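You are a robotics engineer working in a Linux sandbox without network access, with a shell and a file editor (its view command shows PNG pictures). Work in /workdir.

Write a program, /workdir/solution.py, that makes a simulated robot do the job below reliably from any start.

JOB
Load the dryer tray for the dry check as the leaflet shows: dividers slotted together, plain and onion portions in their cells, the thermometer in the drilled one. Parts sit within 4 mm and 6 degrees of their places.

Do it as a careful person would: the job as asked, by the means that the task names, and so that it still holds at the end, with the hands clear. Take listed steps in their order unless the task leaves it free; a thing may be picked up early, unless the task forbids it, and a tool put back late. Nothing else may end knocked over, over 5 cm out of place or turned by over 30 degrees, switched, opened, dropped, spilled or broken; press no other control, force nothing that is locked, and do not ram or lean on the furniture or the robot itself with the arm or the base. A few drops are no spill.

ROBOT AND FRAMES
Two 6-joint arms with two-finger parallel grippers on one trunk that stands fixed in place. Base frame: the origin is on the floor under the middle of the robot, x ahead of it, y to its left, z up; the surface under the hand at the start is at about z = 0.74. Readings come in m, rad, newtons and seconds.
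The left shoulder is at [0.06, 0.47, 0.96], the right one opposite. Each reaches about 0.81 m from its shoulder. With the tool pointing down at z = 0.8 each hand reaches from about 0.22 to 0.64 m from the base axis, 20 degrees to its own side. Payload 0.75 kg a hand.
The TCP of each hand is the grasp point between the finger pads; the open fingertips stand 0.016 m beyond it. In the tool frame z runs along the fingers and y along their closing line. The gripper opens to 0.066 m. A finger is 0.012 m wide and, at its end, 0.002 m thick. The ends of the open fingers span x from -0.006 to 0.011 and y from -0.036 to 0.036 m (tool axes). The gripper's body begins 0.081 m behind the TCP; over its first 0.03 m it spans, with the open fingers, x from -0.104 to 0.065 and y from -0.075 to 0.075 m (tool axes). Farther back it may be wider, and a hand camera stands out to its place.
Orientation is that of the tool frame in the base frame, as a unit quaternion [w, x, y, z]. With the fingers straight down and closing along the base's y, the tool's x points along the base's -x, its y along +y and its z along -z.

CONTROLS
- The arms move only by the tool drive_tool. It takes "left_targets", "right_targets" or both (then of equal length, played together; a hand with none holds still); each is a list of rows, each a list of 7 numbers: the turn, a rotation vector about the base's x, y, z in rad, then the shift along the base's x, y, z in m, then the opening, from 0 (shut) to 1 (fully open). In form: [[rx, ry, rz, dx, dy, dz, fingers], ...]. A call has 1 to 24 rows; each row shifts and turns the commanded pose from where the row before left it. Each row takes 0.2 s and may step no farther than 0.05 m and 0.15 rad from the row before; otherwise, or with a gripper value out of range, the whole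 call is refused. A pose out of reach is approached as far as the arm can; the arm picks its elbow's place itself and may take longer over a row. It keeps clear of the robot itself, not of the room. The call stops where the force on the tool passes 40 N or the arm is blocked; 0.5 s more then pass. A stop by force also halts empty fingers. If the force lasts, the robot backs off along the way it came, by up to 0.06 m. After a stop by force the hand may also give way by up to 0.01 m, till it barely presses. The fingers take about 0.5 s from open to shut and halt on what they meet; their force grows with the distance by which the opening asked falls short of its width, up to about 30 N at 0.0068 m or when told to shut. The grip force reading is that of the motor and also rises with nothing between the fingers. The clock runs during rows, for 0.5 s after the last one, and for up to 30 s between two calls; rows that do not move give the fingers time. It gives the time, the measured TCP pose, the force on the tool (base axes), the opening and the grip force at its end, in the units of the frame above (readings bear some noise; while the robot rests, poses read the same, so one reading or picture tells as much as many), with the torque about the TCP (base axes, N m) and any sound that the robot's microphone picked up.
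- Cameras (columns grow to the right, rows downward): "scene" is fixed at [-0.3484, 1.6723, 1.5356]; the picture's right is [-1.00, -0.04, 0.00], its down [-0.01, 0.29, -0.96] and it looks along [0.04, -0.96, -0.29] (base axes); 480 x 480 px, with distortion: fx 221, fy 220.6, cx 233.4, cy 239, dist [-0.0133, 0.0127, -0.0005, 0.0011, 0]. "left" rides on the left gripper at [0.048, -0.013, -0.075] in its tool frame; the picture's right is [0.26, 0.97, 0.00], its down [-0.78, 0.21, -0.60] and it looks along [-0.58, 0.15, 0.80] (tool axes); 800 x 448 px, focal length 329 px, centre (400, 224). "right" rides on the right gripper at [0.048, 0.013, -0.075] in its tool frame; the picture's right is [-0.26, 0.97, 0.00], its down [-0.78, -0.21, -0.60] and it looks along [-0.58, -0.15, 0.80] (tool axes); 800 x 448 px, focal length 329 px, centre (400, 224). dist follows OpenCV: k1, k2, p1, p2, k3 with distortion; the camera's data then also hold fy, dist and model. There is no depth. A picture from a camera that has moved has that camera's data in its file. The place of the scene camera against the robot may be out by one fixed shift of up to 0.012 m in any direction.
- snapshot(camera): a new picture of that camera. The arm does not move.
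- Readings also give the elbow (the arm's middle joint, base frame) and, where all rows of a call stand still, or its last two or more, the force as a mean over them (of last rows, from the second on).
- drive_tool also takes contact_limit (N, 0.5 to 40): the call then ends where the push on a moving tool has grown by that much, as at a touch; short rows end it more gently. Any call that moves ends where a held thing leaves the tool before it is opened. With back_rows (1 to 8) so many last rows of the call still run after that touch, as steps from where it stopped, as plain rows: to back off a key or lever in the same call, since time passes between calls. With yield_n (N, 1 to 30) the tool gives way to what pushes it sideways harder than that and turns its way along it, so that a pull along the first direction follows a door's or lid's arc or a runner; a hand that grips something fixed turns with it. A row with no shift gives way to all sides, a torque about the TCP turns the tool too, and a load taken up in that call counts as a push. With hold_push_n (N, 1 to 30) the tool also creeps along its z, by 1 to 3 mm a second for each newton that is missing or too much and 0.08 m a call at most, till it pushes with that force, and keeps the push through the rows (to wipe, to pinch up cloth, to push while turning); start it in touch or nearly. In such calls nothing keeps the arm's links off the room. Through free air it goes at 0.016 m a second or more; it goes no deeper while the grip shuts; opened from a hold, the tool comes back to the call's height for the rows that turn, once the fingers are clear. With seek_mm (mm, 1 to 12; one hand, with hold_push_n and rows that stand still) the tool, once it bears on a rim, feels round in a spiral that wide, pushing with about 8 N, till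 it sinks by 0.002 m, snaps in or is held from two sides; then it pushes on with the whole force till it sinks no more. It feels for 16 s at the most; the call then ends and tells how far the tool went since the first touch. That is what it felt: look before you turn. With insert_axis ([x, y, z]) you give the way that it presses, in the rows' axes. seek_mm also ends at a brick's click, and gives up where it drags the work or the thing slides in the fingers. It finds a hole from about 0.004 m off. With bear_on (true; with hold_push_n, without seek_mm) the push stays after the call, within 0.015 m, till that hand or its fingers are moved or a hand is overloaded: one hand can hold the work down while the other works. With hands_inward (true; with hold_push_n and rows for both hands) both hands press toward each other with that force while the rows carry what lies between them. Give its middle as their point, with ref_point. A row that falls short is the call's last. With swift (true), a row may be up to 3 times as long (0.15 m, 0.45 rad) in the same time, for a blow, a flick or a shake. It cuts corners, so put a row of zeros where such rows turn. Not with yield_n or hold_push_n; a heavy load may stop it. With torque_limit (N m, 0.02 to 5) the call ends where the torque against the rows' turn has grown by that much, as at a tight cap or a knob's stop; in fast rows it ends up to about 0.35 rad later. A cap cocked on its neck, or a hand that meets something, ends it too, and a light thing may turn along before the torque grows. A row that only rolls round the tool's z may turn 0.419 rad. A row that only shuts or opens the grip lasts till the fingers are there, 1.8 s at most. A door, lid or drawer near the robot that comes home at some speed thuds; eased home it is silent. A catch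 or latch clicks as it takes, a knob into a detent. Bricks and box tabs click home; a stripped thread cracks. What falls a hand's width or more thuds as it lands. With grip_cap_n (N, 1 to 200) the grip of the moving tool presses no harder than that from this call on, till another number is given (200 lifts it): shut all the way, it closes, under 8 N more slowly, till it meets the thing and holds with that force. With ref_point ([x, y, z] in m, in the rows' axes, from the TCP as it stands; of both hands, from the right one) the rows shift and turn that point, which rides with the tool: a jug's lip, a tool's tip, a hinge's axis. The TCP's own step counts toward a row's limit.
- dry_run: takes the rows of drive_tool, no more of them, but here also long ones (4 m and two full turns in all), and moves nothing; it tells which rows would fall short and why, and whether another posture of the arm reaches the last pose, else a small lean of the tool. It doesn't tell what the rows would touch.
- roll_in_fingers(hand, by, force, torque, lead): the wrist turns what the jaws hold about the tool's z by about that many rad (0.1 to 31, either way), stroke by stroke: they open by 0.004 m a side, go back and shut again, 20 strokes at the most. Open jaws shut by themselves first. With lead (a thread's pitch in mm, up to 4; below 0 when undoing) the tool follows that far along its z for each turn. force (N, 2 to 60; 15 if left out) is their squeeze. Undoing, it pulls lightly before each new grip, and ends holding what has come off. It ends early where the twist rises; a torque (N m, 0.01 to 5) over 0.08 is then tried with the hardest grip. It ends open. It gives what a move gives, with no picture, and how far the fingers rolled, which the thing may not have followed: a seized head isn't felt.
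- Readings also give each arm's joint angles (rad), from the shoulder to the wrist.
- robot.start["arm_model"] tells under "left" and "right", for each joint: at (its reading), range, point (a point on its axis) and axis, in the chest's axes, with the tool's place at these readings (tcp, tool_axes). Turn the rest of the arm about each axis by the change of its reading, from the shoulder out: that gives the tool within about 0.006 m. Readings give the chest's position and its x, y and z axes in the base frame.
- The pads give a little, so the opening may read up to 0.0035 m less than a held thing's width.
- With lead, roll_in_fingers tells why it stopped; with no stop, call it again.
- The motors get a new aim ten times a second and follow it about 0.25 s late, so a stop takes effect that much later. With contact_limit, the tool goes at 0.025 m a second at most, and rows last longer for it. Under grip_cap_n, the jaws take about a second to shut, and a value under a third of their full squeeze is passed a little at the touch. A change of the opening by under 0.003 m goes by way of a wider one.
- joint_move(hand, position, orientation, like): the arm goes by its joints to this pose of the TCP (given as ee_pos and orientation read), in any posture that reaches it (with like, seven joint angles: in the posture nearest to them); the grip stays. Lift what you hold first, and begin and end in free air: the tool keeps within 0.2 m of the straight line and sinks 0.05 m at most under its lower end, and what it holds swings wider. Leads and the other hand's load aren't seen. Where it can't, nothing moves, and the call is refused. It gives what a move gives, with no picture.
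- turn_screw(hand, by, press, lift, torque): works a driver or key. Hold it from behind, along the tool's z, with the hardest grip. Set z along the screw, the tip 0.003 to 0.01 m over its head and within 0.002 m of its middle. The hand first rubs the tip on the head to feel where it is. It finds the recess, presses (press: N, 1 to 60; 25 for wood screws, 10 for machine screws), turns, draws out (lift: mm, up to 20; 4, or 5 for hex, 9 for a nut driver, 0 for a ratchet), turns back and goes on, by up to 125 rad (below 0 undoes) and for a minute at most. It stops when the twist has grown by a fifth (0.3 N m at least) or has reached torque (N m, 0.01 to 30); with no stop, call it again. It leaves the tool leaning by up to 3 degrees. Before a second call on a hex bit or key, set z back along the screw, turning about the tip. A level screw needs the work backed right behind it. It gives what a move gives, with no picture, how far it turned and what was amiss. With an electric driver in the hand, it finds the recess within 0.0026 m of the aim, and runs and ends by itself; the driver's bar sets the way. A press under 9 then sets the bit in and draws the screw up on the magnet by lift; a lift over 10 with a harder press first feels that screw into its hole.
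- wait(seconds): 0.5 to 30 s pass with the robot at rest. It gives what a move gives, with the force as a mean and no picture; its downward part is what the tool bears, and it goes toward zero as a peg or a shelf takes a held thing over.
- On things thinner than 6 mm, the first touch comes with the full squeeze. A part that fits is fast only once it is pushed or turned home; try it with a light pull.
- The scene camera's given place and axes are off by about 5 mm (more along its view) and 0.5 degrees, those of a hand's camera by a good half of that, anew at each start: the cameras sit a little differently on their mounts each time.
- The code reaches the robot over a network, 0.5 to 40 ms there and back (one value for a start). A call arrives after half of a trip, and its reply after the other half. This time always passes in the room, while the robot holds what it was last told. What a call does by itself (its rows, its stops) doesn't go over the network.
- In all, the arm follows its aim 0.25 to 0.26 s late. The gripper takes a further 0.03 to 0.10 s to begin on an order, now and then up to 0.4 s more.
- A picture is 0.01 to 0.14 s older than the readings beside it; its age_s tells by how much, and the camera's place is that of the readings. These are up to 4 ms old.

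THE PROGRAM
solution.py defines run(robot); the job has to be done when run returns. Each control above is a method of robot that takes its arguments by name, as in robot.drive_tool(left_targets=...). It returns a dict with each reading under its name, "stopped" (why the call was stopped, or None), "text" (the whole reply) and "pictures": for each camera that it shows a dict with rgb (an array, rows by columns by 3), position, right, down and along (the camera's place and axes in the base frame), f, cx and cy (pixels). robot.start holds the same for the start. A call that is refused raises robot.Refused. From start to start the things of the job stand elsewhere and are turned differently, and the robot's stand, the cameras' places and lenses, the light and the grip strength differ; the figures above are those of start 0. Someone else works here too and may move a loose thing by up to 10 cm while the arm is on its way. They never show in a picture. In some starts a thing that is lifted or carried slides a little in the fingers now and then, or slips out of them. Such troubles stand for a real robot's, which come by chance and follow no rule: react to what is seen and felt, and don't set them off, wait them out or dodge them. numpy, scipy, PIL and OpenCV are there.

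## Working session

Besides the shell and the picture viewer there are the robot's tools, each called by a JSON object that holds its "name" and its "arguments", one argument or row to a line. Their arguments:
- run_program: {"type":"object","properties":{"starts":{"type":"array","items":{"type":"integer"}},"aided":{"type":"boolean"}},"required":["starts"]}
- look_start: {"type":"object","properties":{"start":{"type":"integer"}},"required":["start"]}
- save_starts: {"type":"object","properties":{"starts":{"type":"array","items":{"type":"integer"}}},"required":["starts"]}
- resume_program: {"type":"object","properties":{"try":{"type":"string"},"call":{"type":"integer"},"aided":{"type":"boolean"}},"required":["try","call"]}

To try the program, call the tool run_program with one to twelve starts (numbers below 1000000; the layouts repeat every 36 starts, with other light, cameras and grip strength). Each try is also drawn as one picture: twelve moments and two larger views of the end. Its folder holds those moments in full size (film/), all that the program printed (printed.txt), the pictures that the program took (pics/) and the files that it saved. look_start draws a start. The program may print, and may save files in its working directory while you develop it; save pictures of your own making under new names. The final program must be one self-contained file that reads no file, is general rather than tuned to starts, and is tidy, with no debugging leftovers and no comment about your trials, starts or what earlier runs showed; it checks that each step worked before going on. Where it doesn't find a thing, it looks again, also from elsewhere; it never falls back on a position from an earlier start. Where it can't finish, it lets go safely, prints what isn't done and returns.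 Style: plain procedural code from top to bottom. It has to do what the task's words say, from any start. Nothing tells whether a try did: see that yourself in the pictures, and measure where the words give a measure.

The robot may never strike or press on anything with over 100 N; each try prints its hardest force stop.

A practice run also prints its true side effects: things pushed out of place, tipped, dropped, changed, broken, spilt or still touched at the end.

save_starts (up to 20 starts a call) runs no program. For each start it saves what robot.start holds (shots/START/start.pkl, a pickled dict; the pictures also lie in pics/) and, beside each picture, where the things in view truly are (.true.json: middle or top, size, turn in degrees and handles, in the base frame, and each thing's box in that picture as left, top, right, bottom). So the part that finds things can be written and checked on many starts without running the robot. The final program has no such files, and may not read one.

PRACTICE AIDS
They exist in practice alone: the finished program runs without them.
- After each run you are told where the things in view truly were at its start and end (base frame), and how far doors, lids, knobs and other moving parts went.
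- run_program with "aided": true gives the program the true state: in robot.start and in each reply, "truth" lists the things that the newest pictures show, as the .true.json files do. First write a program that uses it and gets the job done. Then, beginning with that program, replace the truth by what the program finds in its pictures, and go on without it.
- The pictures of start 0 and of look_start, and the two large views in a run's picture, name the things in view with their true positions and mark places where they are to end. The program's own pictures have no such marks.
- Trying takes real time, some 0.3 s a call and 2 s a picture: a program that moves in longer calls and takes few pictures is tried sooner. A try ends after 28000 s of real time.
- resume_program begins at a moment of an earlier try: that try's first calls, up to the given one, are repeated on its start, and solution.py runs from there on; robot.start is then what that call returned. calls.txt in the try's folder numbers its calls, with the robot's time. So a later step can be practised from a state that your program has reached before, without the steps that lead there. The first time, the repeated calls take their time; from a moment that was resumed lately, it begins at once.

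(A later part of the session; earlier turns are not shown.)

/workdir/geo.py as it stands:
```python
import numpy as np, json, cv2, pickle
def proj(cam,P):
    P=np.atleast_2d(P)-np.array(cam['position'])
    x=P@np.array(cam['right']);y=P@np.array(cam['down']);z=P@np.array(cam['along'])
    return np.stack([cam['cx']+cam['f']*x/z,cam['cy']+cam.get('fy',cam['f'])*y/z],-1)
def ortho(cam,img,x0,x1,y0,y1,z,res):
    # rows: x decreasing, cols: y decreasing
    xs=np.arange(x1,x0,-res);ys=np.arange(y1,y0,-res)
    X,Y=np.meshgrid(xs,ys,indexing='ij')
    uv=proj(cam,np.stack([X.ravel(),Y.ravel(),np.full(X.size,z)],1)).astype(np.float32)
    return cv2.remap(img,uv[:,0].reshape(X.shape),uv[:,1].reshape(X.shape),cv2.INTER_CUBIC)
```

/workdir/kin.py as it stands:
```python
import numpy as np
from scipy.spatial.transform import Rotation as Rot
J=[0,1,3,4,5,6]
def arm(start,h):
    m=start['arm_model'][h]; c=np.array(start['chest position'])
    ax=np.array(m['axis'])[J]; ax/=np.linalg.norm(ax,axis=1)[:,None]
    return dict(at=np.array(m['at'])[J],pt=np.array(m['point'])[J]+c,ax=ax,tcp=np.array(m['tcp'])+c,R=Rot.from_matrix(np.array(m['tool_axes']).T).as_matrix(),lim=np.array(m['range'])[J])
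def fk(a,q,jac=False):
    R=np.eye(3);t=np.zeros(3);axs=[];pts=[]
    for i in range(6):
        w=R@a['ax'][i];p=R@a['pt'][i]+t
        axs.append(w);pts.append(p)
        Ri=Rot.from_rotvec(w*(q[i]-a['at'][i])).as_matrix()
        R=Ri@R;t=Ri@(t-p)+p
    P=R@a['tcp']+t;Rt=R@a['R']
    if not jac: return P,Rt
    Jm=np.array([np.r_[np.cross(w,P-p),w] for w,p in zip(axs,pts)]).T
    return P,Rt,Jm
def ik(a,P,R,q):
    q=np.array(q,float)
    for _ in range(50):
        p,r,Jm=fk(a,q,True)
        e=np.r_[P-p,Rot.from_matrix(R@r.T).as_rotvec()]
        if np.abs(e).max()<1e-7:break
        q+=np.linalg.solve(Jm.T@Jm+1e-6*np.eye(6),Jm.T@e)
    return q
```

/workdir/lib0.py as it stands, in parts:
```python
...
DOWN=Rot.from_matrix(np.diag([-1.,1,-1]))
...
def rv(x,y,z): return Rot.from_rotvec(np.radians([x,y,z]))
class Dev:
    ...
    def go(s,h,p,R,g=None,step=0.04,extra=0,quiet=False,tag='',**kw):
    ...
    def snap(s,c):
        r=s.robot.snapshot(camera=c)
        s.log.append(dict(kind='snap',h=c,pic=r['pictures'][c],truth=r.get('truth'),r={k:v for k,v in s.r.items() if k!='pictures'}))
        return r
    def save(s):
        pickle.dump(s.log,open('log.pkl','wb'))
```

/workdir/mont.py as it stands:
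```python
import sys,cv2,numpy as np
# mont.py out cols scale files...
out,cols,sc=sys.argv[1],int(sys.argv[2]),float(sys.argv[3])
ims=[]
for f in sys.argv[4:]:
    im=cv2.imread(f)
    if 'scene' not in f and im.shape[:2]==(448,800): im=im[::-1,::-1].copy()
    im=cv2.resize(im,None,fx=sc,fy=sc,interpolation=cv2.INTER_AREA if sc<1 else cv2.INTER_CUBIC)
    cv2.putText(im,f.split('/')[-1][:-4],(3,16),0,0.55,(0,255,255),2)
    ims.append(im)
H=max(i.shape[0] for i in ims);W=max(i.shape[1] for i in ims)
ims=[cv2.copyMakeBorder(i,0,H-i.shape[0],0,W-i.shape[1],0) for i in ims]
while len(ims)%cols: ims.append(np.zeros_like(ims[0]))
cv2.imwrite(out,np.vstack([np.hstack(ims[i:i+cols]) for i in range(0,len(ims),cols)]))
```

View /workdir/v/a.png

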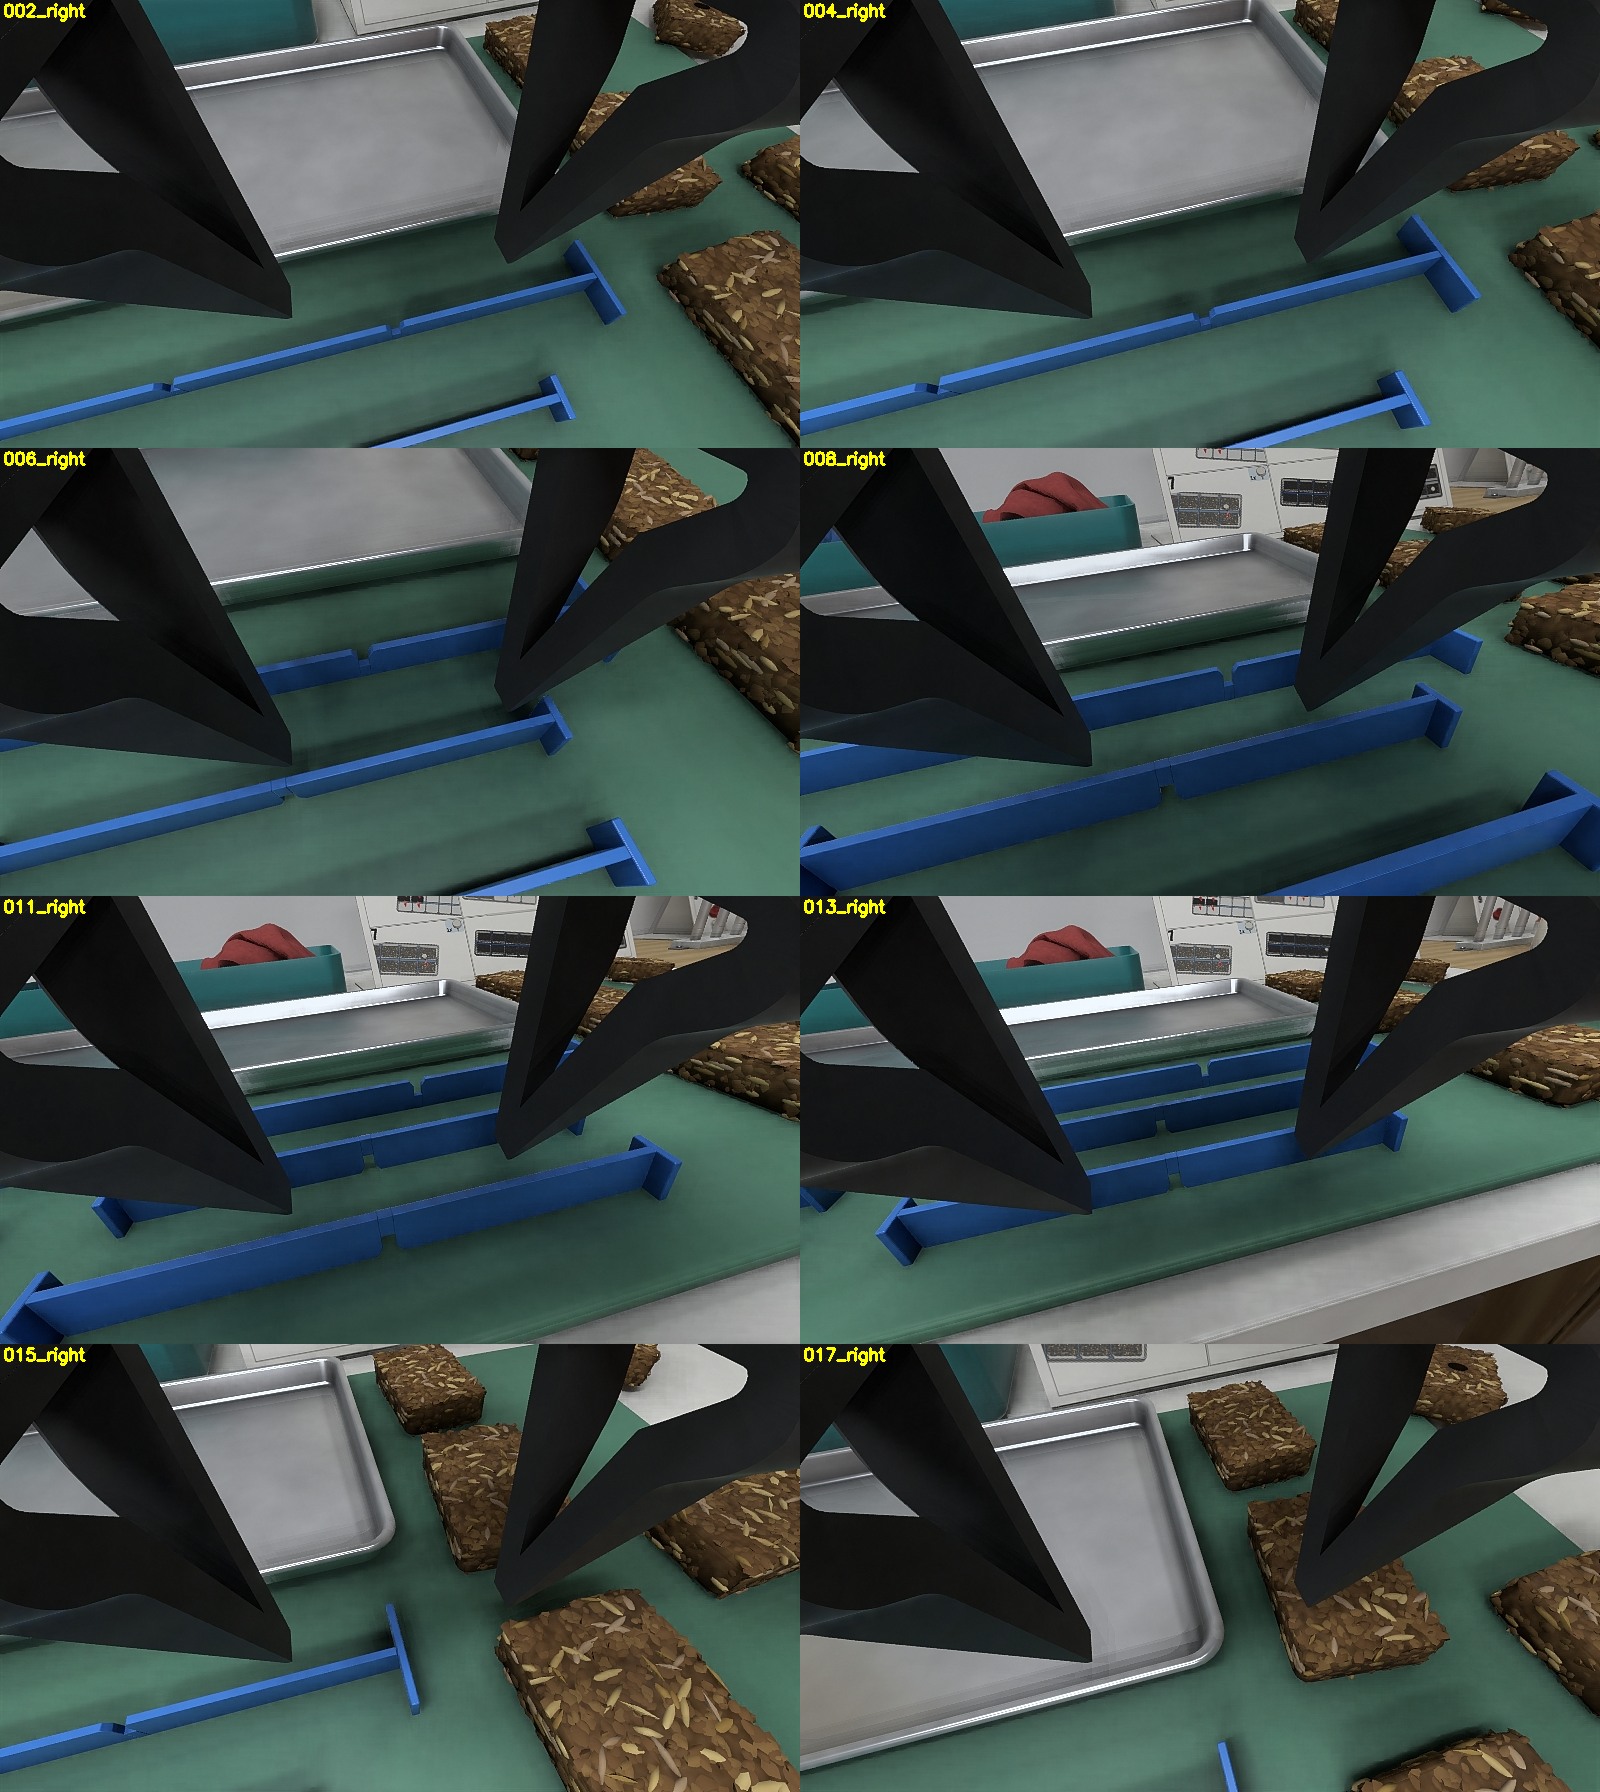

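View /workdir/v/b.png

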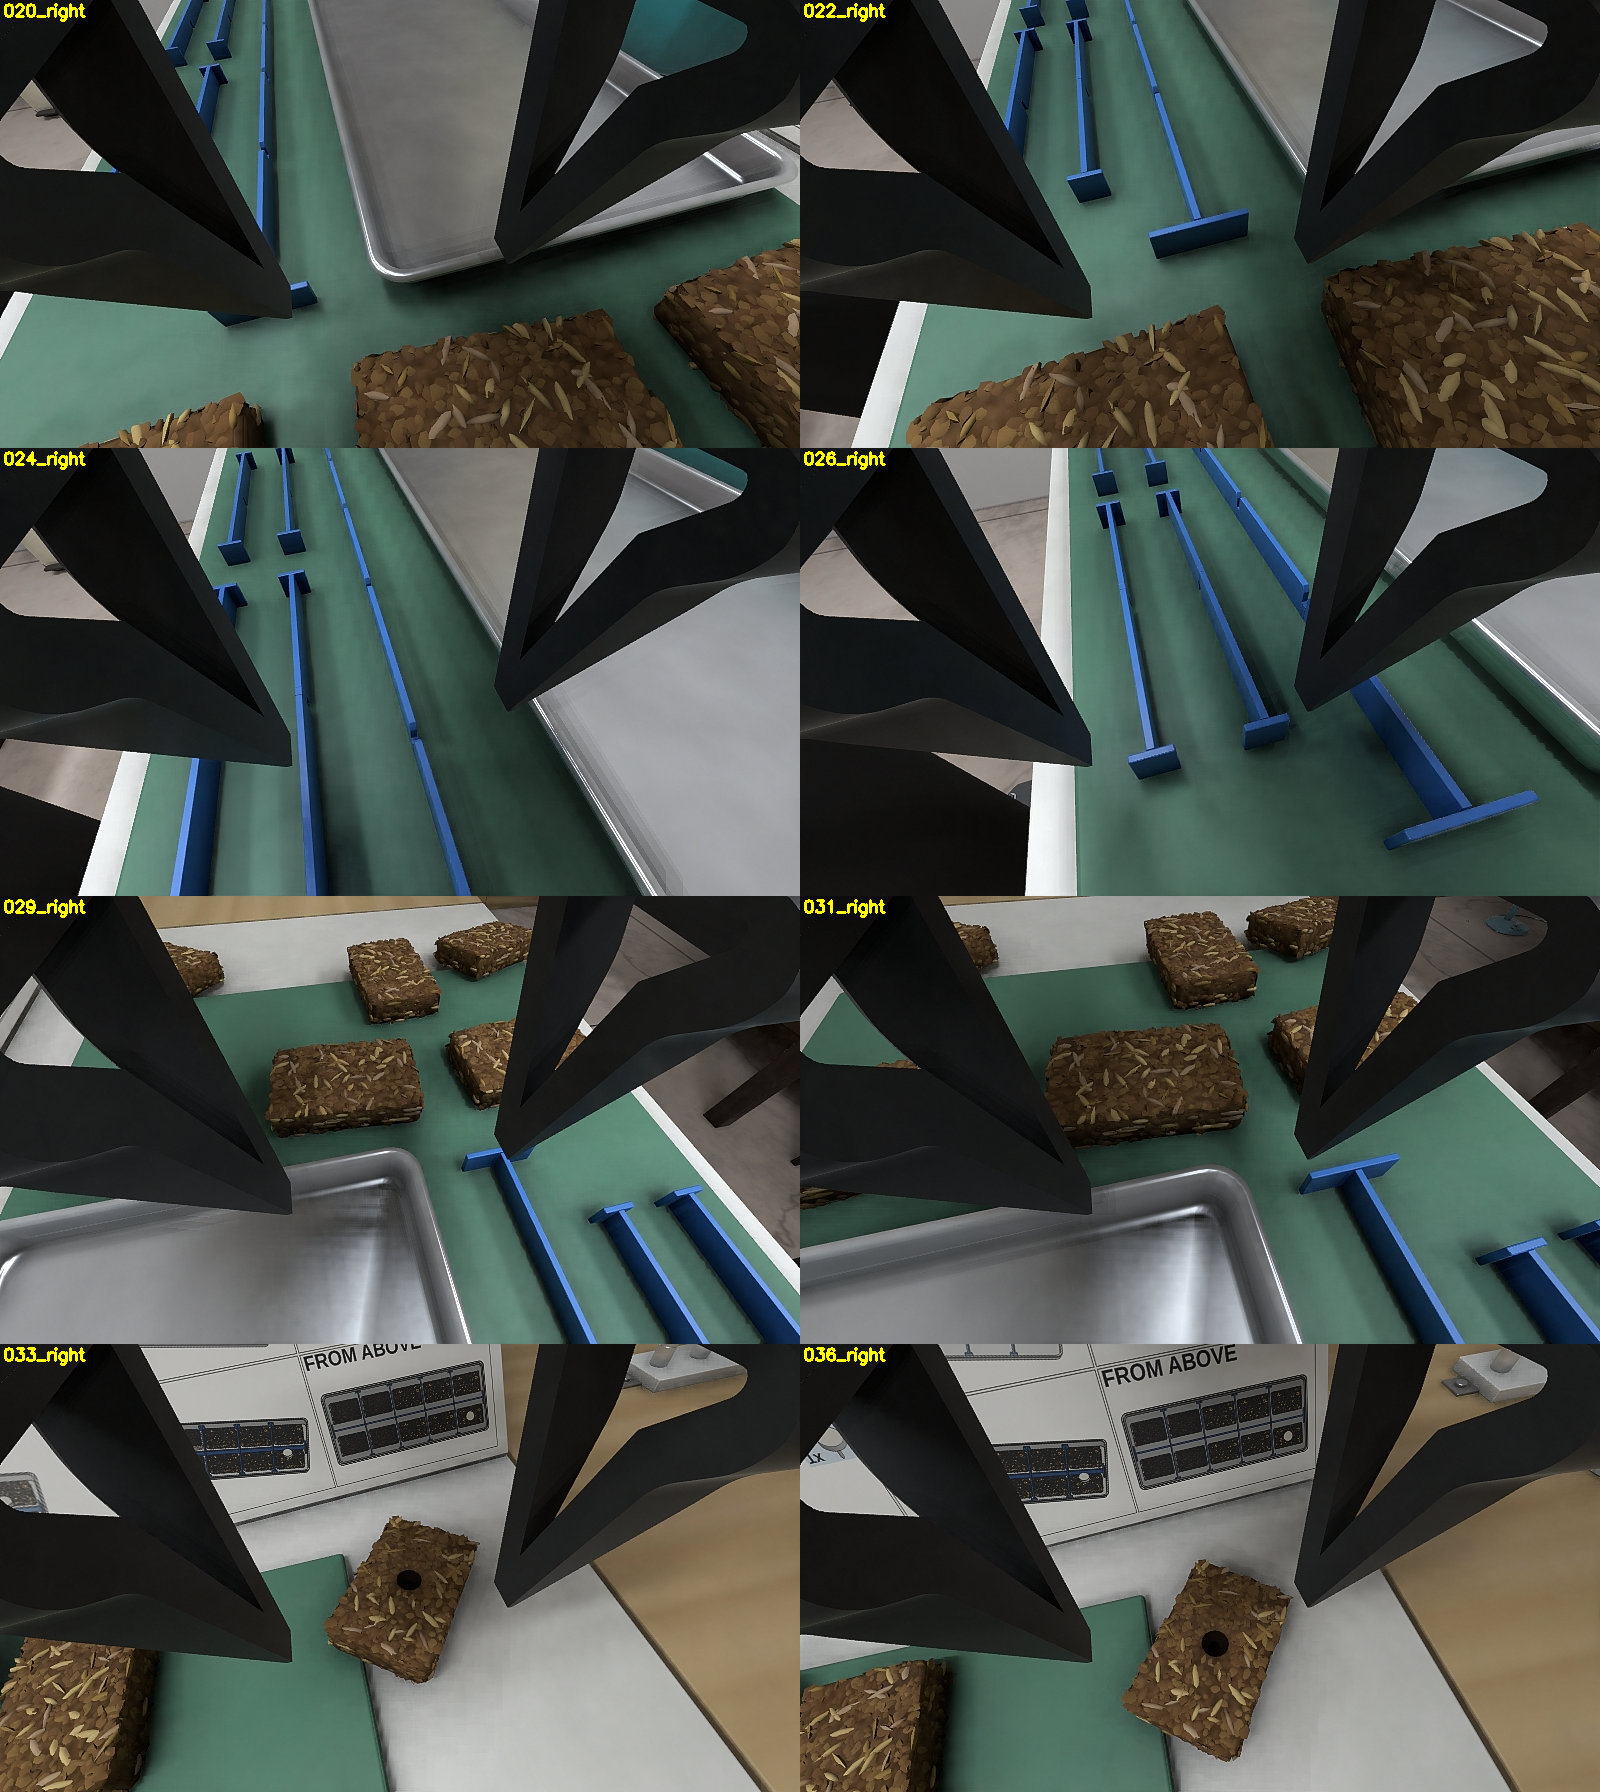

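```bash
cd /workdir; python3 - <<'E'
import cv2,numpy as np,json
from geo import *
# log-chroma scatter per picture for some starts
tiles=[]
for s in range(0,36,3):
  for c in['left','right']:
    im=cv2.imread(f'shots/{s}/pics/000_{c}.png').astype(np.float32)
    im=cv2.GaussianBlur(im,(0,0),1)
    b,g,r=[im[...,i].ravel()+4 for i in range(3)]
    u=np.log(r/g);v=np.log(b/g)
    t=np.full((300,300,3),255,np.uint8)
    x=np.clip(((u+1.8)/3*300).astype(int),0,299);y=np.clip(((1.2-v)/2.4*300).astype(int),0,299)
    t[y,x]=im.reshape(-1,3).astype(np.uint8)
    for k in np.arange(-1.5,1.3,0.5):
        cv2.line(t,(int((k+1.8)*100),0),(int((k+1.8)*100),299),(200,200,200) if k else (0,0,255),1)
        cv2.line(t,(0,int((1.2-k)*125)),(299,int((1.2-k)*125)),(200,200,200) if k else (0,0,255),1)
    cv2.putText(t,f'{s}{c}',(2,15),0,0.5,(0,0,0),1)
    tiles.append(t)
cv2.imwrite('v/a.png',np.vstack([np.hstack(tiles[i*6:i*6+6]) for i in range(4)]))
for s in list(range(12))+[36,72]:
    print(s,[ (json.load(open(f'shots/{s}/pics/000_{c}.json'))['f'],json.load(open(f'shots/{s}/pics/000_{c}.json'))['cx'],'dist' in json.load(open(f'shots/{s}/pics/000_{c}.json'))) for c in['left','right']])
E
```

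```text
0 [(329.3, 400.0, False), (329.3, 400.0, False)]
1 [(329.3, 400.0, False), (329.3, 400.0, False)]
2 [(329.3, 400.0, False), (329.3, 400.0, False)]
3 [(329.3, 400.0, False), (329.3, 400.0, False)]
4 [(329.3, 400.0, False), (329.3, 400.0, False)]
5 [(329.3, 400.0, False), (329.3, 400.0, False)]
6 [(329.3, 400.0, False), (329.3, 400.0, False)]
7 [(329.3, 400.0, False), (329.3, 400.0, False)]
8 [(329.3, 400.0, False), (329.3, 400.0, False)]
9 [(329.3, 400.0, False), (329.3, 400.0, False)]
10 [(329.3, 400.0, False), (329.3, 400.0, False)]
11 [(329.3, 400.0, False), (329.3, 400.0, False)]
36 [(329.3, 400.0, False), (329.3, 400.0, False)]
72 [(329.3, 400.0, False), (329.3, 400.0, False)]
```

View /workdir/v/a.png

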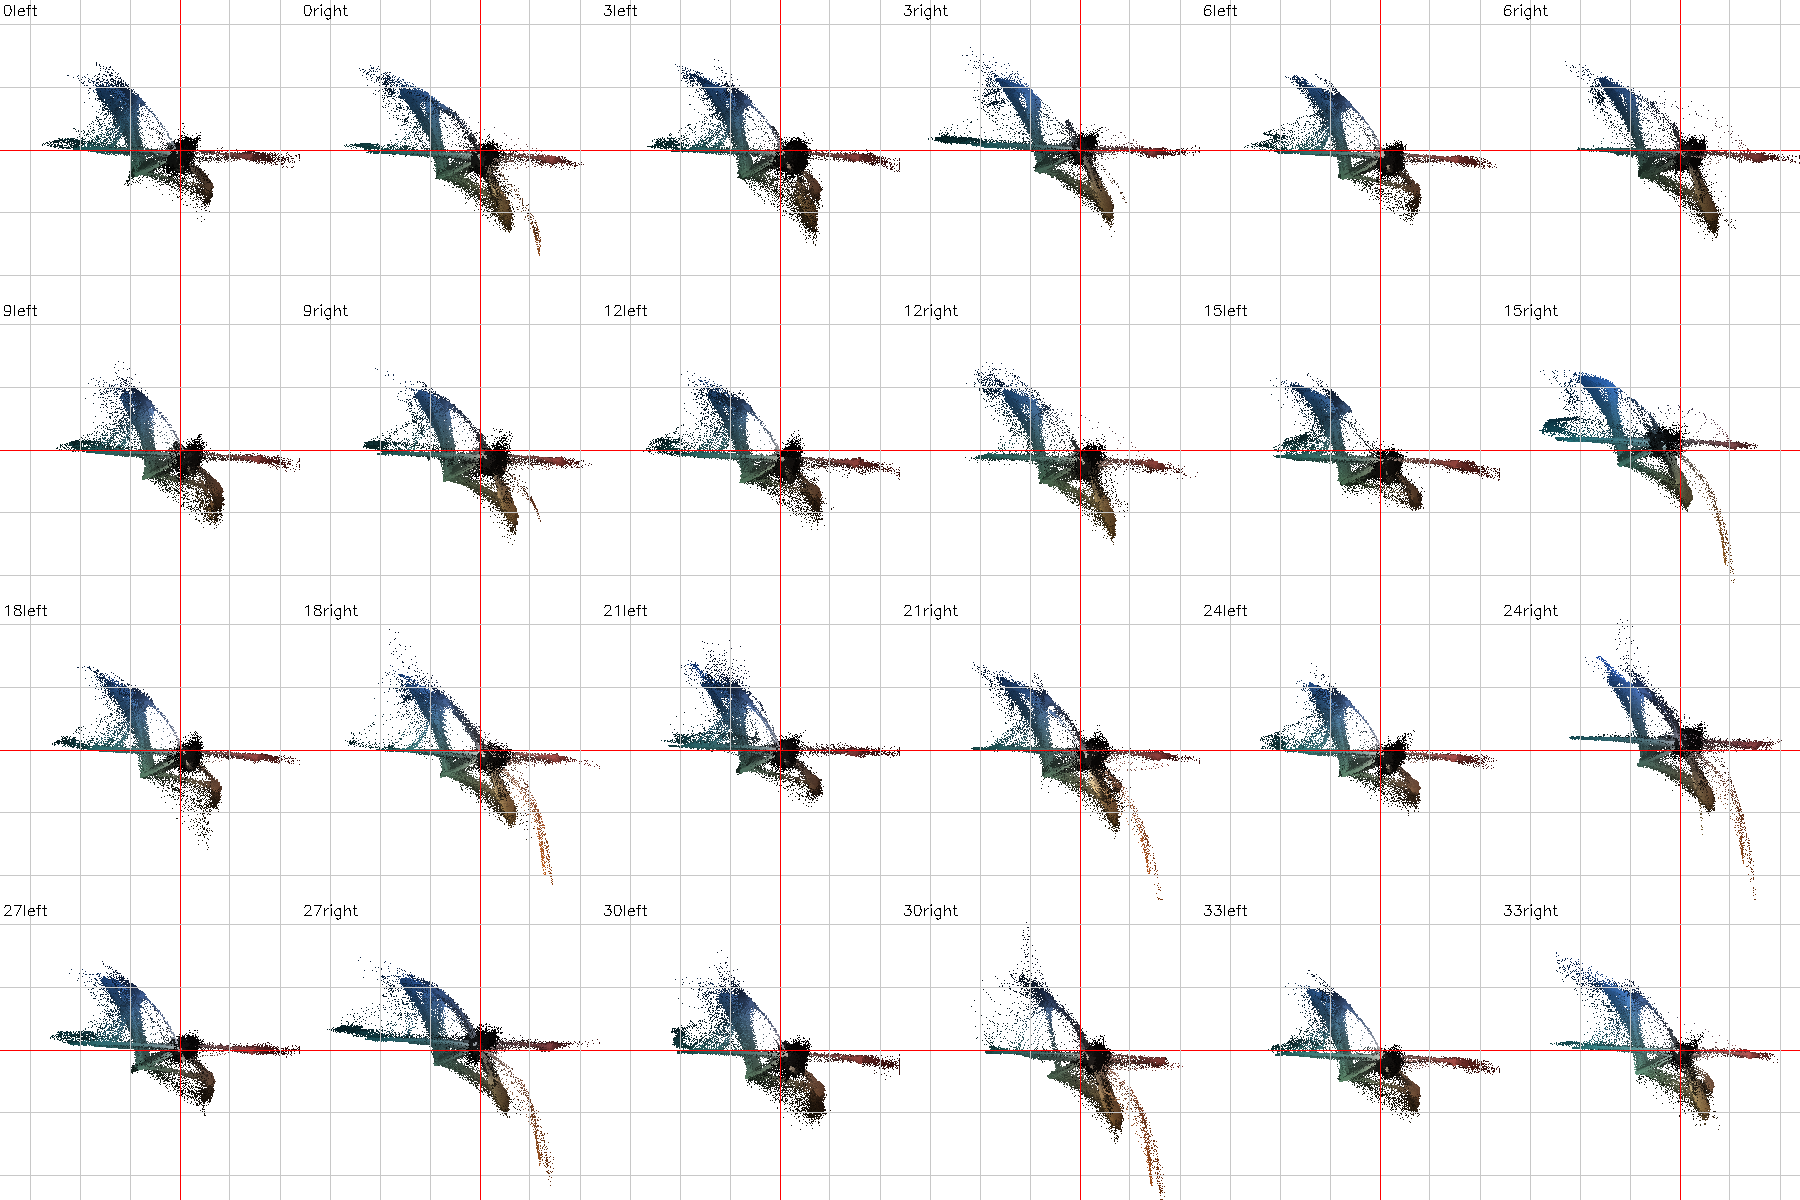

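```bash
cd /workdir; cat > vis0.py <<'E'
import numpy as np,cv2
from scipy.spatial.transform import Rotation as Rot
F=329.3;C0=np.array([400.,224.])
def expm(w): return Rot.from_rotvec(w).as_matrix()
def logm(R): return Rot.from_matrix(R).as_rotvec()
def T(R,p):
    M=np.eye(4);M[:3,:3]=R;M[:3,3]=p;return M
def camT(pic):
    R=np.array([pic['right'],pic['down'],pic['along']]).T
    return T(Rot.from_matrix(R).as_matrix(),pic['position'])
def flat(x,y,z,yaw): return T(expm([0,0,yaw]),[x,y,z])
def chroma(rgb):
    f=cv2.GaussianBlur(rgb.astype(np.float32),(0,0),0.8)+4
    return np.log(f[...,0]/f[...,1]),np.log(f[...,2]/f[...,1]),f[...,1]-4,f
def balance(rgb):
    u,v,g,f=chroma(rgb)
    m=(u<-0.22)&(u>-0.75)&(v<0.02)&(v>-0.4)&(g>60)
    return np.median(u[m])+0.44,np.median(v[m])+0.17
def ramp(x,a,b): return np.clip((x-a)/(b-a),0,1)
def classes(rgb,bal):
    u,v,g,f=chroma(rgb);u=u-bal[0];v=v-bal[1];mx=f.max(2)-4
    blue=ramp(v,0.10,0.26)*ramp(-u,0.1,0.3)
    green=ramp(-u,0.14,0.28)*ramp(-v,0.02,0.09)*ramp(u,-0.95,-0.75)*ramp(g,14,24)
    brown=ramp(u,0.06,0.16)*ramp(-v,0.12,0.24)
    neutral=ramp(-np.hypot(u,v),-0.24,-0.14)
    grey=neutral*ramp(mx,55,75)
    dark=neutral*ramp(-mx,-65,-50)
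    return dict(blue=blue,green=green,brown=brown,grey=grey,dark=dark)
def project(Cm,X):
    P=(X-Cm[:3,3])@Cm[:3,:3]
    z=np.maximum(P[:,2],1e-3)
    return C0+F*P[:,:2]/z[:,None],P
SG=np.array([[x,y,z] for x in(-1,1) for y in(-1,1) for z in(-1,1)])
def box_sil(lo,hi,eye,step):
    """silhouette samples of an axis-aligned box: point, outward direction, tangent"""
    lo=np.array(lo,float);hi=np.array(hi,float);out=[]
    for k in range(3):
        i,j=(k+1)%3,(k+2)%3
        for si in(0,1):
            for sj in(0,1):
                fi=eye[i]>hi[i] if si else eye[i]<lo[i]
                fj=eye[j]>hi[j] if sj else eye[j]<lo[j]
                if fi==fj: continue
                n=max(1,int((hi[k]-lo[k])/step))
                P=np.zeros((n,9));P[:,k]=lo[k]+(np.arange(n)+.5)/n*(hi[k]-lo[k])
                P[:,i]=hi[i] if si else lo[i];P[:,j]=hi[j] if sj else lo[j]
                P[:,3+i]=2*si-1;P[:,3+j]=2*sj-1;P[:,6+k]=1
                out.append(P)
    return np.vstack(out) if out else np.zeros((0,9))
def hits(lo,hi,eye,X):
    d=X-eye
    with np.errstate(divide='ignore',invalid='ignore'):
        a=(np.array(lo)-eye)/d;b=(np.array(hi)-eye)/d
    t0=np.minimum(a,b).max(1);t1=np.maximum(a,b).min(1)
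    return np.where((t1>t0)&(t1>0),t0,np.inf)
def sample(img,uv):
    return cv2.remap(img,uv[...,0].astype(np.float32),uv[...,1].astype(np.float32),cv2.INTER_LINEAR,borderMode=cv2.BORDER_CONSTANT)
def search(rgbf,pin,pout,uv,n,rng,w=3):
    k=np.arange(-rng-w-1,rng+w+2)
    pts=uv[:,None]+k[None,:,None]*n[:,None]
    a=sample(pin,pts);b=sample(pout,pts)
    ks=np.arange(w+1,len(k)-w-1)
    sc=np.minimum(np.mean([a[:,ks-i] for i in range(1,w)],0),np.mean([b[:,ks+i] for i in range(2,w+2)],0))
    sc=sc*(1-0.4*(k[ks]/rng)**2)
    j=sc.argmax(1);best=sc.max(1);d=k[ks][j].astype(float)
    t=np.linspace(-2.5,2.5,11)
    for _ in range(2):
        prof=sample(rgbf,uv[:,None]+(d[:,None]+t)[...,None]*n[:,None])
        ci=prof[:,:2].mean(1);co=prof[:,-2:].mean(1);dc=ci-co
        al=np.clip(((prof-co[:,None])*dc[:,None]).sum(2)/((dc**2).sum(1)[:,None]+1e-6),0,1)
        d=d+(al.sum(1)-5.5)*0.5
    return d,best*(np.sqrt((dc**2).sum(1))>8)
E
cat > fit1.py <<'E'
from vis0 import *
import pickle,sys
TH=0.003
def parts(name):
    if 'long' in name: return [([-.246,-TH/2,-.008],[.246,TH/2,.008]),([-.249,-.02,-.008],[-.246,.02,.008]),([.246,-.02,-.008],[.249,.02,.008])]
    if 'cross' in name: return [([-.0885,-TH/2,-.008],[.0885,TH/2,.008]),([-.0915,-.008,-.008],[-.0885,.008,.008]),([.0885,-.008,-.008],[.0915,.008,.008])]
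    if 'board' in name: return [([-.45,-.1875,-.004],[.45,.1875,.004])]
    if 'tray' in name: return [([-.26,-.102,.005],[.26,.102,.009])]
    return [([-.045,-.029,-.011],[.045,.029,.011])]
def measure(Cm,objs,cl,rgbf,rng,use=None):
    rows=[]
    for oi,o in enumerate(objs):
        nm=o['name']
        if use and not any(u in nm for u in use): continue
        M=o['T'];eye=(Cm[:3,3]-M[:3,3])@M[:3,:3]
        S=np.vstack([box_sil(lo,hi,eye,0.004 if 'divid' in nm else 0.008) for lo,hi in parts(nm)])
        if 'tray' in nm: S=S[(S[:,5]>0)]
        X=S[:,:3]@M[:3,:3].T+M[:3,3];O=S[:,3:6]@M[:3,:3].T;Tn=S[:,6:]@M[:3,:3].T
        uv,P=project(Cm,X)
        ok=(P[:,2]>0.03)&(np.abs(uv-C0)<C0-4).all(1)
        if ok.sum()==0: continue
        X,O,Tn,uv,P,S=X[ok],O[ok],Tn[ok],uv[ok],P[ok],S[ok]
        N=np.cross(X-Cm[:3,3],Tn);N/=np.linalg.norm(N,axis=1)[:,None];N*=np.sign((N*O).sum(1))[:,None]
        Nc=N@Cm[:3,:3];n=Nc[:,:2]/np.linalg.norm(Nc[:,:2],axis=1)[:,None]
        g=N*(F/P[:,2]/np.linalg.norm(Nc[:,:2],axis=1))[:,None]
        Xo=X+N*(3*P[:,2]/F)[:,None];ok=np.ones(len(X),bool)
        for o2 in objs:
            if 'board' in o2['name'] or 'tray' in o2['name']: continue
            M2=o2['T']
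            for lo,hi in parts(o2['name']):
                ok&=~np.isfinite(hits(lo,hi,(Cm[:3,3]-M2[:3,3])@M2[:3,:3],(Xo-M2[:3,3])@M2[:3,:3]))
        if ok.sum()==0: continue
        X,uv,n,g,S=X[ok],uv[ok],n[ok],g[ok],S[ok]
        if 'divid' in nm: pin,pout,sig=cl['blue'],cl['green']+cl['grey'],0.5
        elif 'board' in nm: pin,pout,sig=cl['green'],cl['grey'],0.7
        elif 'tray' in nm: pin,pout,sig=cl['grey'],cl['green'],3
        else: pin,pout,sig=cl['brown'],cl['green']+cl['grey'],6
        d,q=search(rgbf,pin,pout,uv,n,rng)
        ok=q>0.4
        rows.append(dict(oi=oi,X=X[ok],g=g[ok],d=d[ok],uv=uv[ok],n=n[ok],sig=sig,S=S[ok]))
    return rows
def fitcam(C0m,objs,cl,rgbf):
    Cm=C0m.copy()
    for rng in(40,40,30,20,12,8,5,4,3):
        rows=measure(Cm,objs,cl,rgbf,rng)
        X=np.vstack([r['X'] for r in rows]);g=np.vstack([r['g'] for r in rows]);d=np.concatenate([r['d'] for r in rows]);sig=np.concatenate([np.full(len(r['d']),r['sig']) for r in rows])
        sig=np.hypot(sig,(rng-3)/4)
        Jm=-np.c_[g,np.cross(X-Cm[:3,3],g)]
        e0=np.r_[Cm[:3,3]-C0m[:3,3],logm(Cm[:3,:3]@C0m[:3,:3].T)];Pi=np.diag(1/np.array([.008]*3+[.06]*3)**2)
        x=np.zeros(6)
        for _ in range(5):
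            w=1/(1+((d-Jm@x)/sig/2)**2)/sig**2/4
            H=Jm.T@(Jm*w[:,None]);x=np.linalg.solve(H+Pi,Jm.T@(w*d)-Pi@e0)
        Cm=T(expm(x[3:])@Cm[:3,:3],Cm[:3,3]+x[:3])
    return Cm,H,rows
def truthobjs(truth):
    objs=[dict(name=t['name'],T=flat(*t['centre'],np.radians(t['yaw']))) for t in truth if t['tilt']==0 and 'therm' not in t['name'] and 'board' not in t['name']]
    tr=[o for o in objs if 'tray' in o['name']][0]['T']
    b=tr@flat(0,-0.076,0,0);b[2,3]=0.744
    return objs+[dict(name='board',T=b)]
def show(rgb,rows):
    im=np.ascontiguousarray(rgb[:,:,::-1])
    for r in rows:
        for a,n,d in zip(r['uv'],r['n'],r['d']):
            cv2.line(im,tuple(np.round(a*16).astype(int)),tuple(np.round((a+n*d*3)*16).astype(int)),(0,255,255),1,cv2.LINE_AA,4)
    return im[::-1,::-1]
if __name__=='__main__':
    np.set_printoptions(precision=1,suppress=True,linewidth=200)
    L=pickle.load(open(sys.argv[1]+'/log.pkl','rb'))
    S=[e for e in L if e['kind']=='snap']
    objs=truthobjs(L[0]['r']['truth'])
    bal={h:balance(cv2.imread(sys.argv[1]+f'/pics/000_{h}.png')[:,:,::-1]) for h in('left','right')}
    out=[];res=[]
    for k,e in enumerate(S):
        rgb=e['pic']['rgb'];cl=classes(rgb,bal[e['h']]);C=camT(e['pic'])
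        Cm,H,rows=fitcam(C,objs,cl,rgb.astype(np.float32))
        sd=np.sqrt(np.diag(np.linalg.inv(H+np.eye(6))))
        print(k,(Cm[:3,3]-C[:3,3])*1000,np.degrees(logm(Cm[:3,:3]@C[:3,:3].T)),'sd',sd[:3]*1000,np.degrees(sd[3:]),sum(len(r['d']) for r in rows))
        out.append(show(rgb,rows));res.append(dict(C=C,Cm=Cm,H=H,h=e['h'],r=e['r']))
        cv2.imwrite(f'v/f{k:02d}.png',out[-1][::-1,::-1])
    pickle.dump(res,open(sys.argv[1]+'/cams.pkl','wb'))
E
python3 fit1.py runs/006_start3 | head -17; python3 mont.py v/a.png 2 1 v/f0[0-3].png v/f1[0-3].png
```

```text
0 [-0.2 -2.5  3.8] [2.5 1.7 0.9] sd [0.5 0.5 0.3] [0.1 0.2 0. ] 239
1 [ 0.  -2.5  3.3] [2.5 1.7 0.8] sd [0.4 0.5 0.2] [0.1 0.2 0.1] 204
2 [ 0.6 -2.4  3.3] [2.6 1.8 0.6] sd [0.2 0.4 0.2] [0.2 0.1 0.1] 181
3 [-0.7 -3.4  1.5] [1.1 2.  0.2] sd [0.1 0.3 0.2] [0.1 0.1 0.1] 220
4 [-1.1 -3.7  1.3] [1.  1.9 0.3] sd [0.1 0.5 0.1] [0.1 0.1 0.1] 240
5 [-2.9 -4.2  4.3] [ 0.6  2.6 -0.2] sd [0.2 0.5 0.3] [0.1 0.1 0.1] 266
6 [-1.9 -2.9  3.8] [2.8 0.8 0.5] sd [0.3 0.4 0.7] [0.2 0.1 0.1] 157
7 [-0.2 -4.3  4.8] [3.2 1.1 0.8] sd [0.6 0.9 1.9] [0.4 0.3 0.3] 86
8 [ 3.1 -4.4 -0.1] [2.7 1.3 0.7] sd [0.3 0.2 0.3] [0.1 0.1 0. ] 376
9 [ 5.  -2.  -2.3] [2.6 2.8 0.3] sd [0.3 0.2 0.3] [0.1 0.2 0. ] 401
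10 [ 4.4 -3.7 -2.1] [2.8 2.9 0.8] sd [0.3 0.4 0.2] [0.  0.2 0. ] 563
11 [ 2.7 -2.7 -0.3] [2.6 2.1 0.3] sd [0.3 0.1 0.2] [0.  0.1 0. ] 474
12 [-0.7 -0.9  2.7] [2.4 1.1 1.3] sd [0.3 0.5 0.4] [0.1 0.1 0.1] 259
13 [ 0.6 -0.7  2.7] [2.3 1.2 0.9] sd [0.3 0.3 0.3] [0.1 0.1 0.1] 178
14 [ 0.  -3.3 -0.1] [ 2.1 -0.4  1.2] sd [57.1  7.4 16.4] [ 2.3 13.9  0.9] 19
15 [ 1.9 -5.2  1.2] [ 3.  -2.   1.8] sd [18.8  5.6 11. ] [1.5 5.6 0.8] 22
16 [-2.5  0.6 -2.4] [ 0.8  1.9 -0.4] sd [715.2 194.4 710.4] [39.8 56.5 40.1] 5
```

View /workdir/v/a.png

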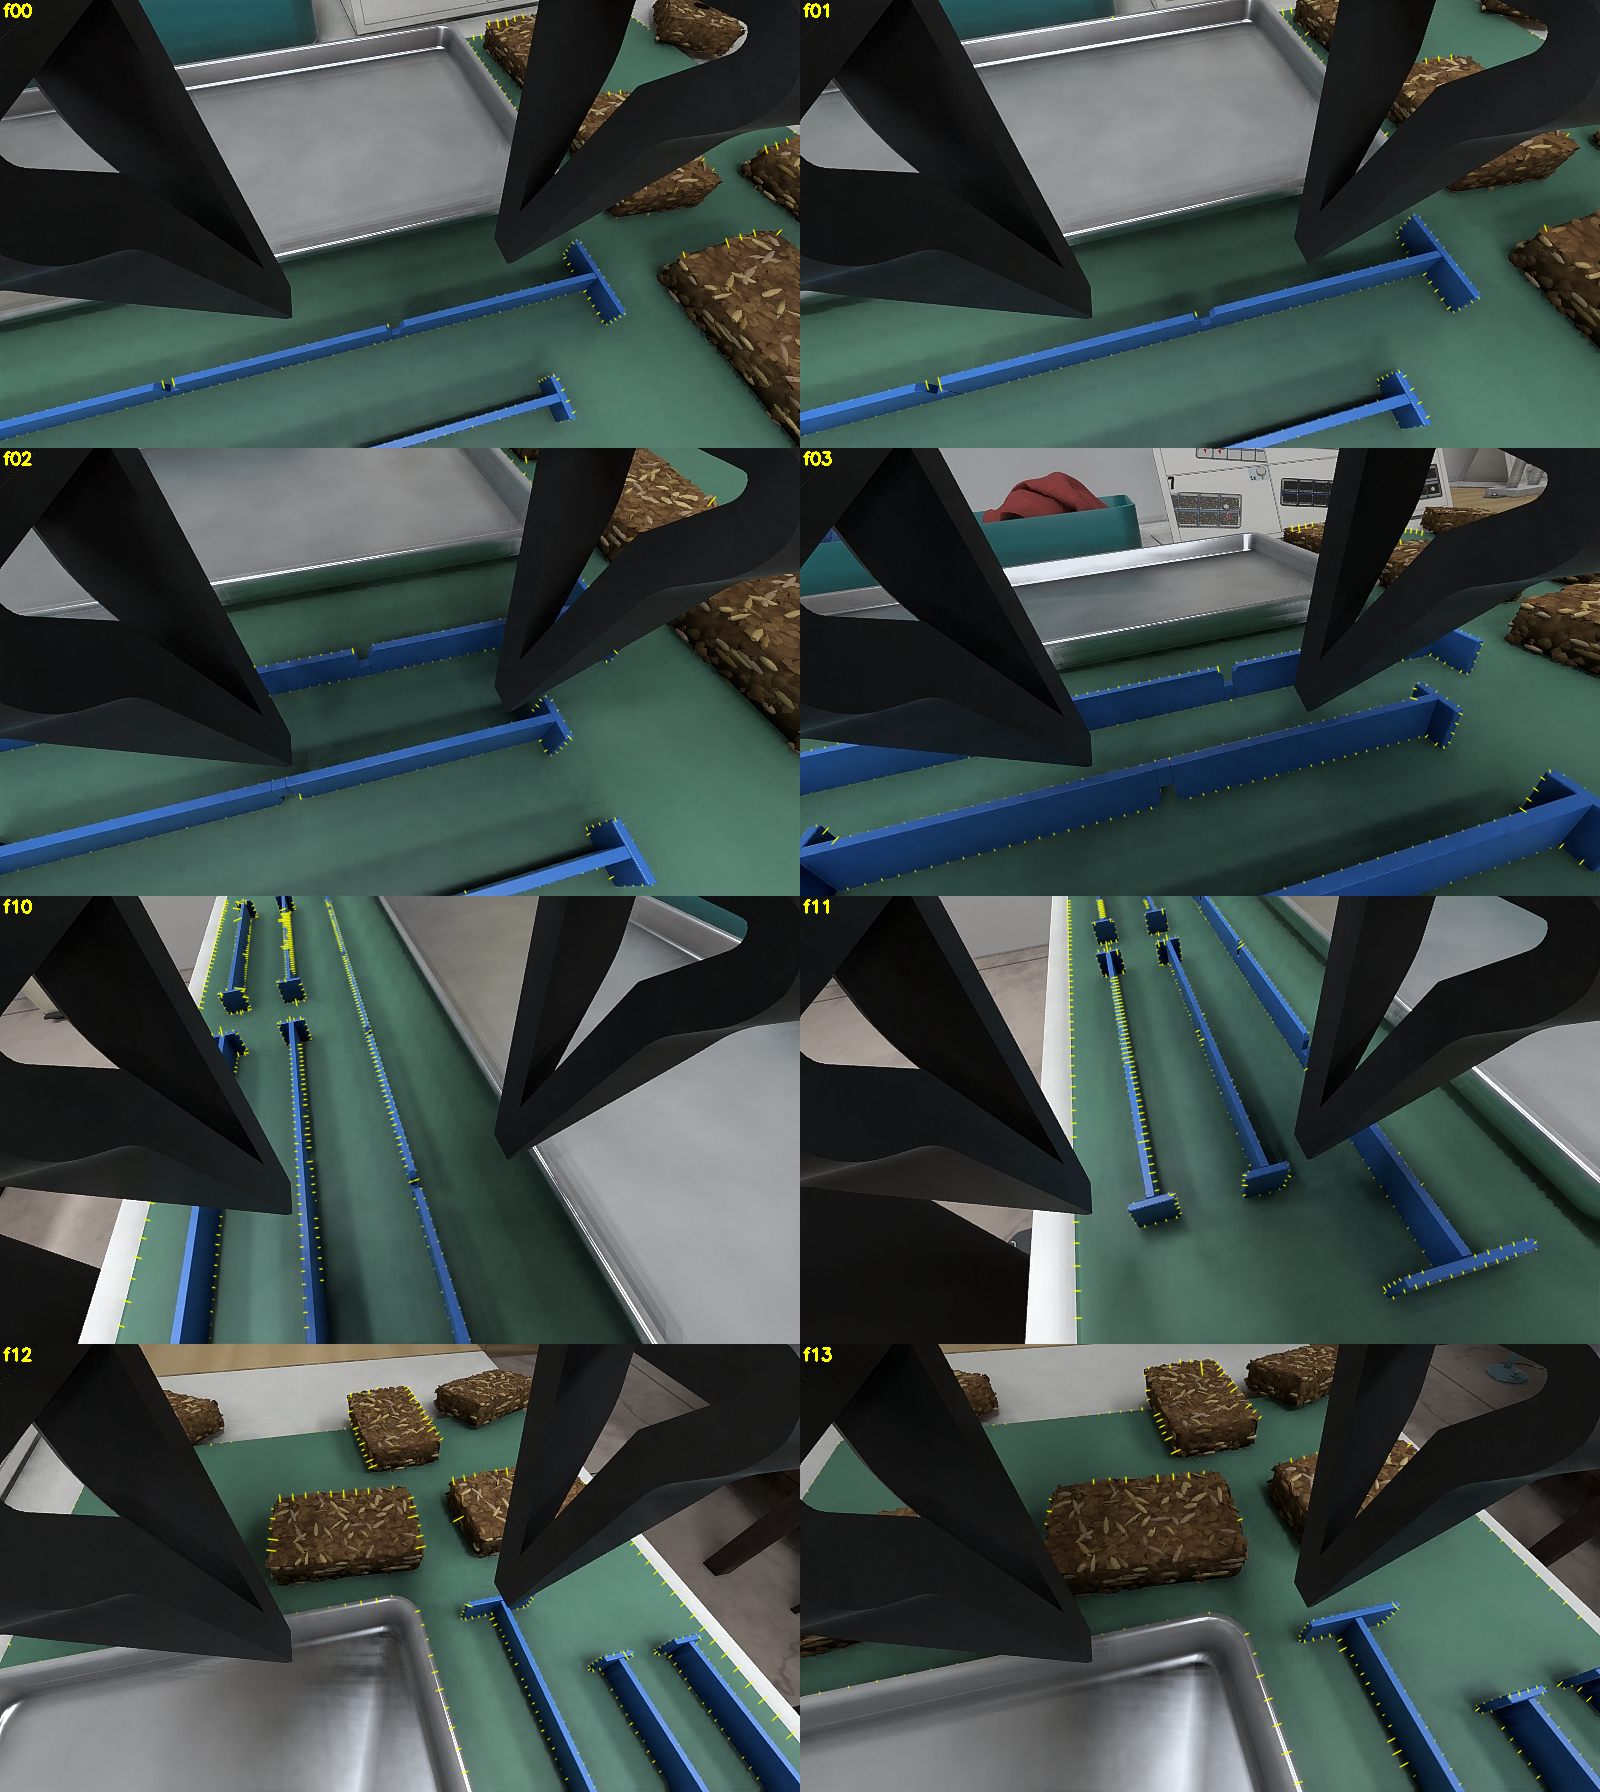

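```bash
cd /workdir; cat kin.py lib0.py > solution.py; cat >> solution.py <<'E'
def run(robot):
    D=Dev(robot)
    rng=np.random.default_rng(1)
    for h,sg in(('left',1),('right',-1)):
        a=arm(robot.start,h); q=a['at'].copy()
        D.go('right' if h=='left' else 'left',[0.35,-0.42*sg,1.0],DOWN)
        n=0
        while n<70:
            yaw=rng.uniform(-130,130)
            tilt=rng.uniform(0,1)**2*35;az=rng.uniform(0,2*np.pi)
            R=rv(tilt*np.cos(az),tilt*np.sin(az),0)*rv(0,0,yaw)*DOWN
            tgt=np.array([rng.uniform(0.33,0.46),0.07+sg*rng.uniform(0.0,0.28),0.75])
            d=R.apply([-0.35,0,0.94])
            dist=rng.uniform(0.1,0.2)
            p=tgt-d*dist
            if p[2]<0.84: continue
            q0=np.array(D.r[h+'_joint angles'])[J]
            q=ik(a,p,R.as_matrix(),q0)
            pp,RR=fk(a,q)
            if np.linalg.norm(pp-p)>1e-4 or (q<a['lim'][:,0]+0.12).any() or (q>a['lim'][:,1]-0.1).any() or q[2]<0.35 or q[4]<0.4 or abs(q[5]-q0[5])>2.8 or abs(q[3])>1.3: continue
            if np.linalg.norm((R*D.cmd[h][1].inv()).as_rotvec())>2.8: continue
            D.go(h,p,R,tag='rand',extra=1); D.snap(h); n+=1
            if n%3==0:
                D.go(h,p+rng.uniform(-1,1,3)*0.015,rv(*rng.uniform(-3,3,3))*R,tag='small',extra=1); D.snap(h); n+=1
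        D.go(h,[0.35,0.3*sg,1.0],DOWN)
    D.save()
E
```

```text
(no output)
```

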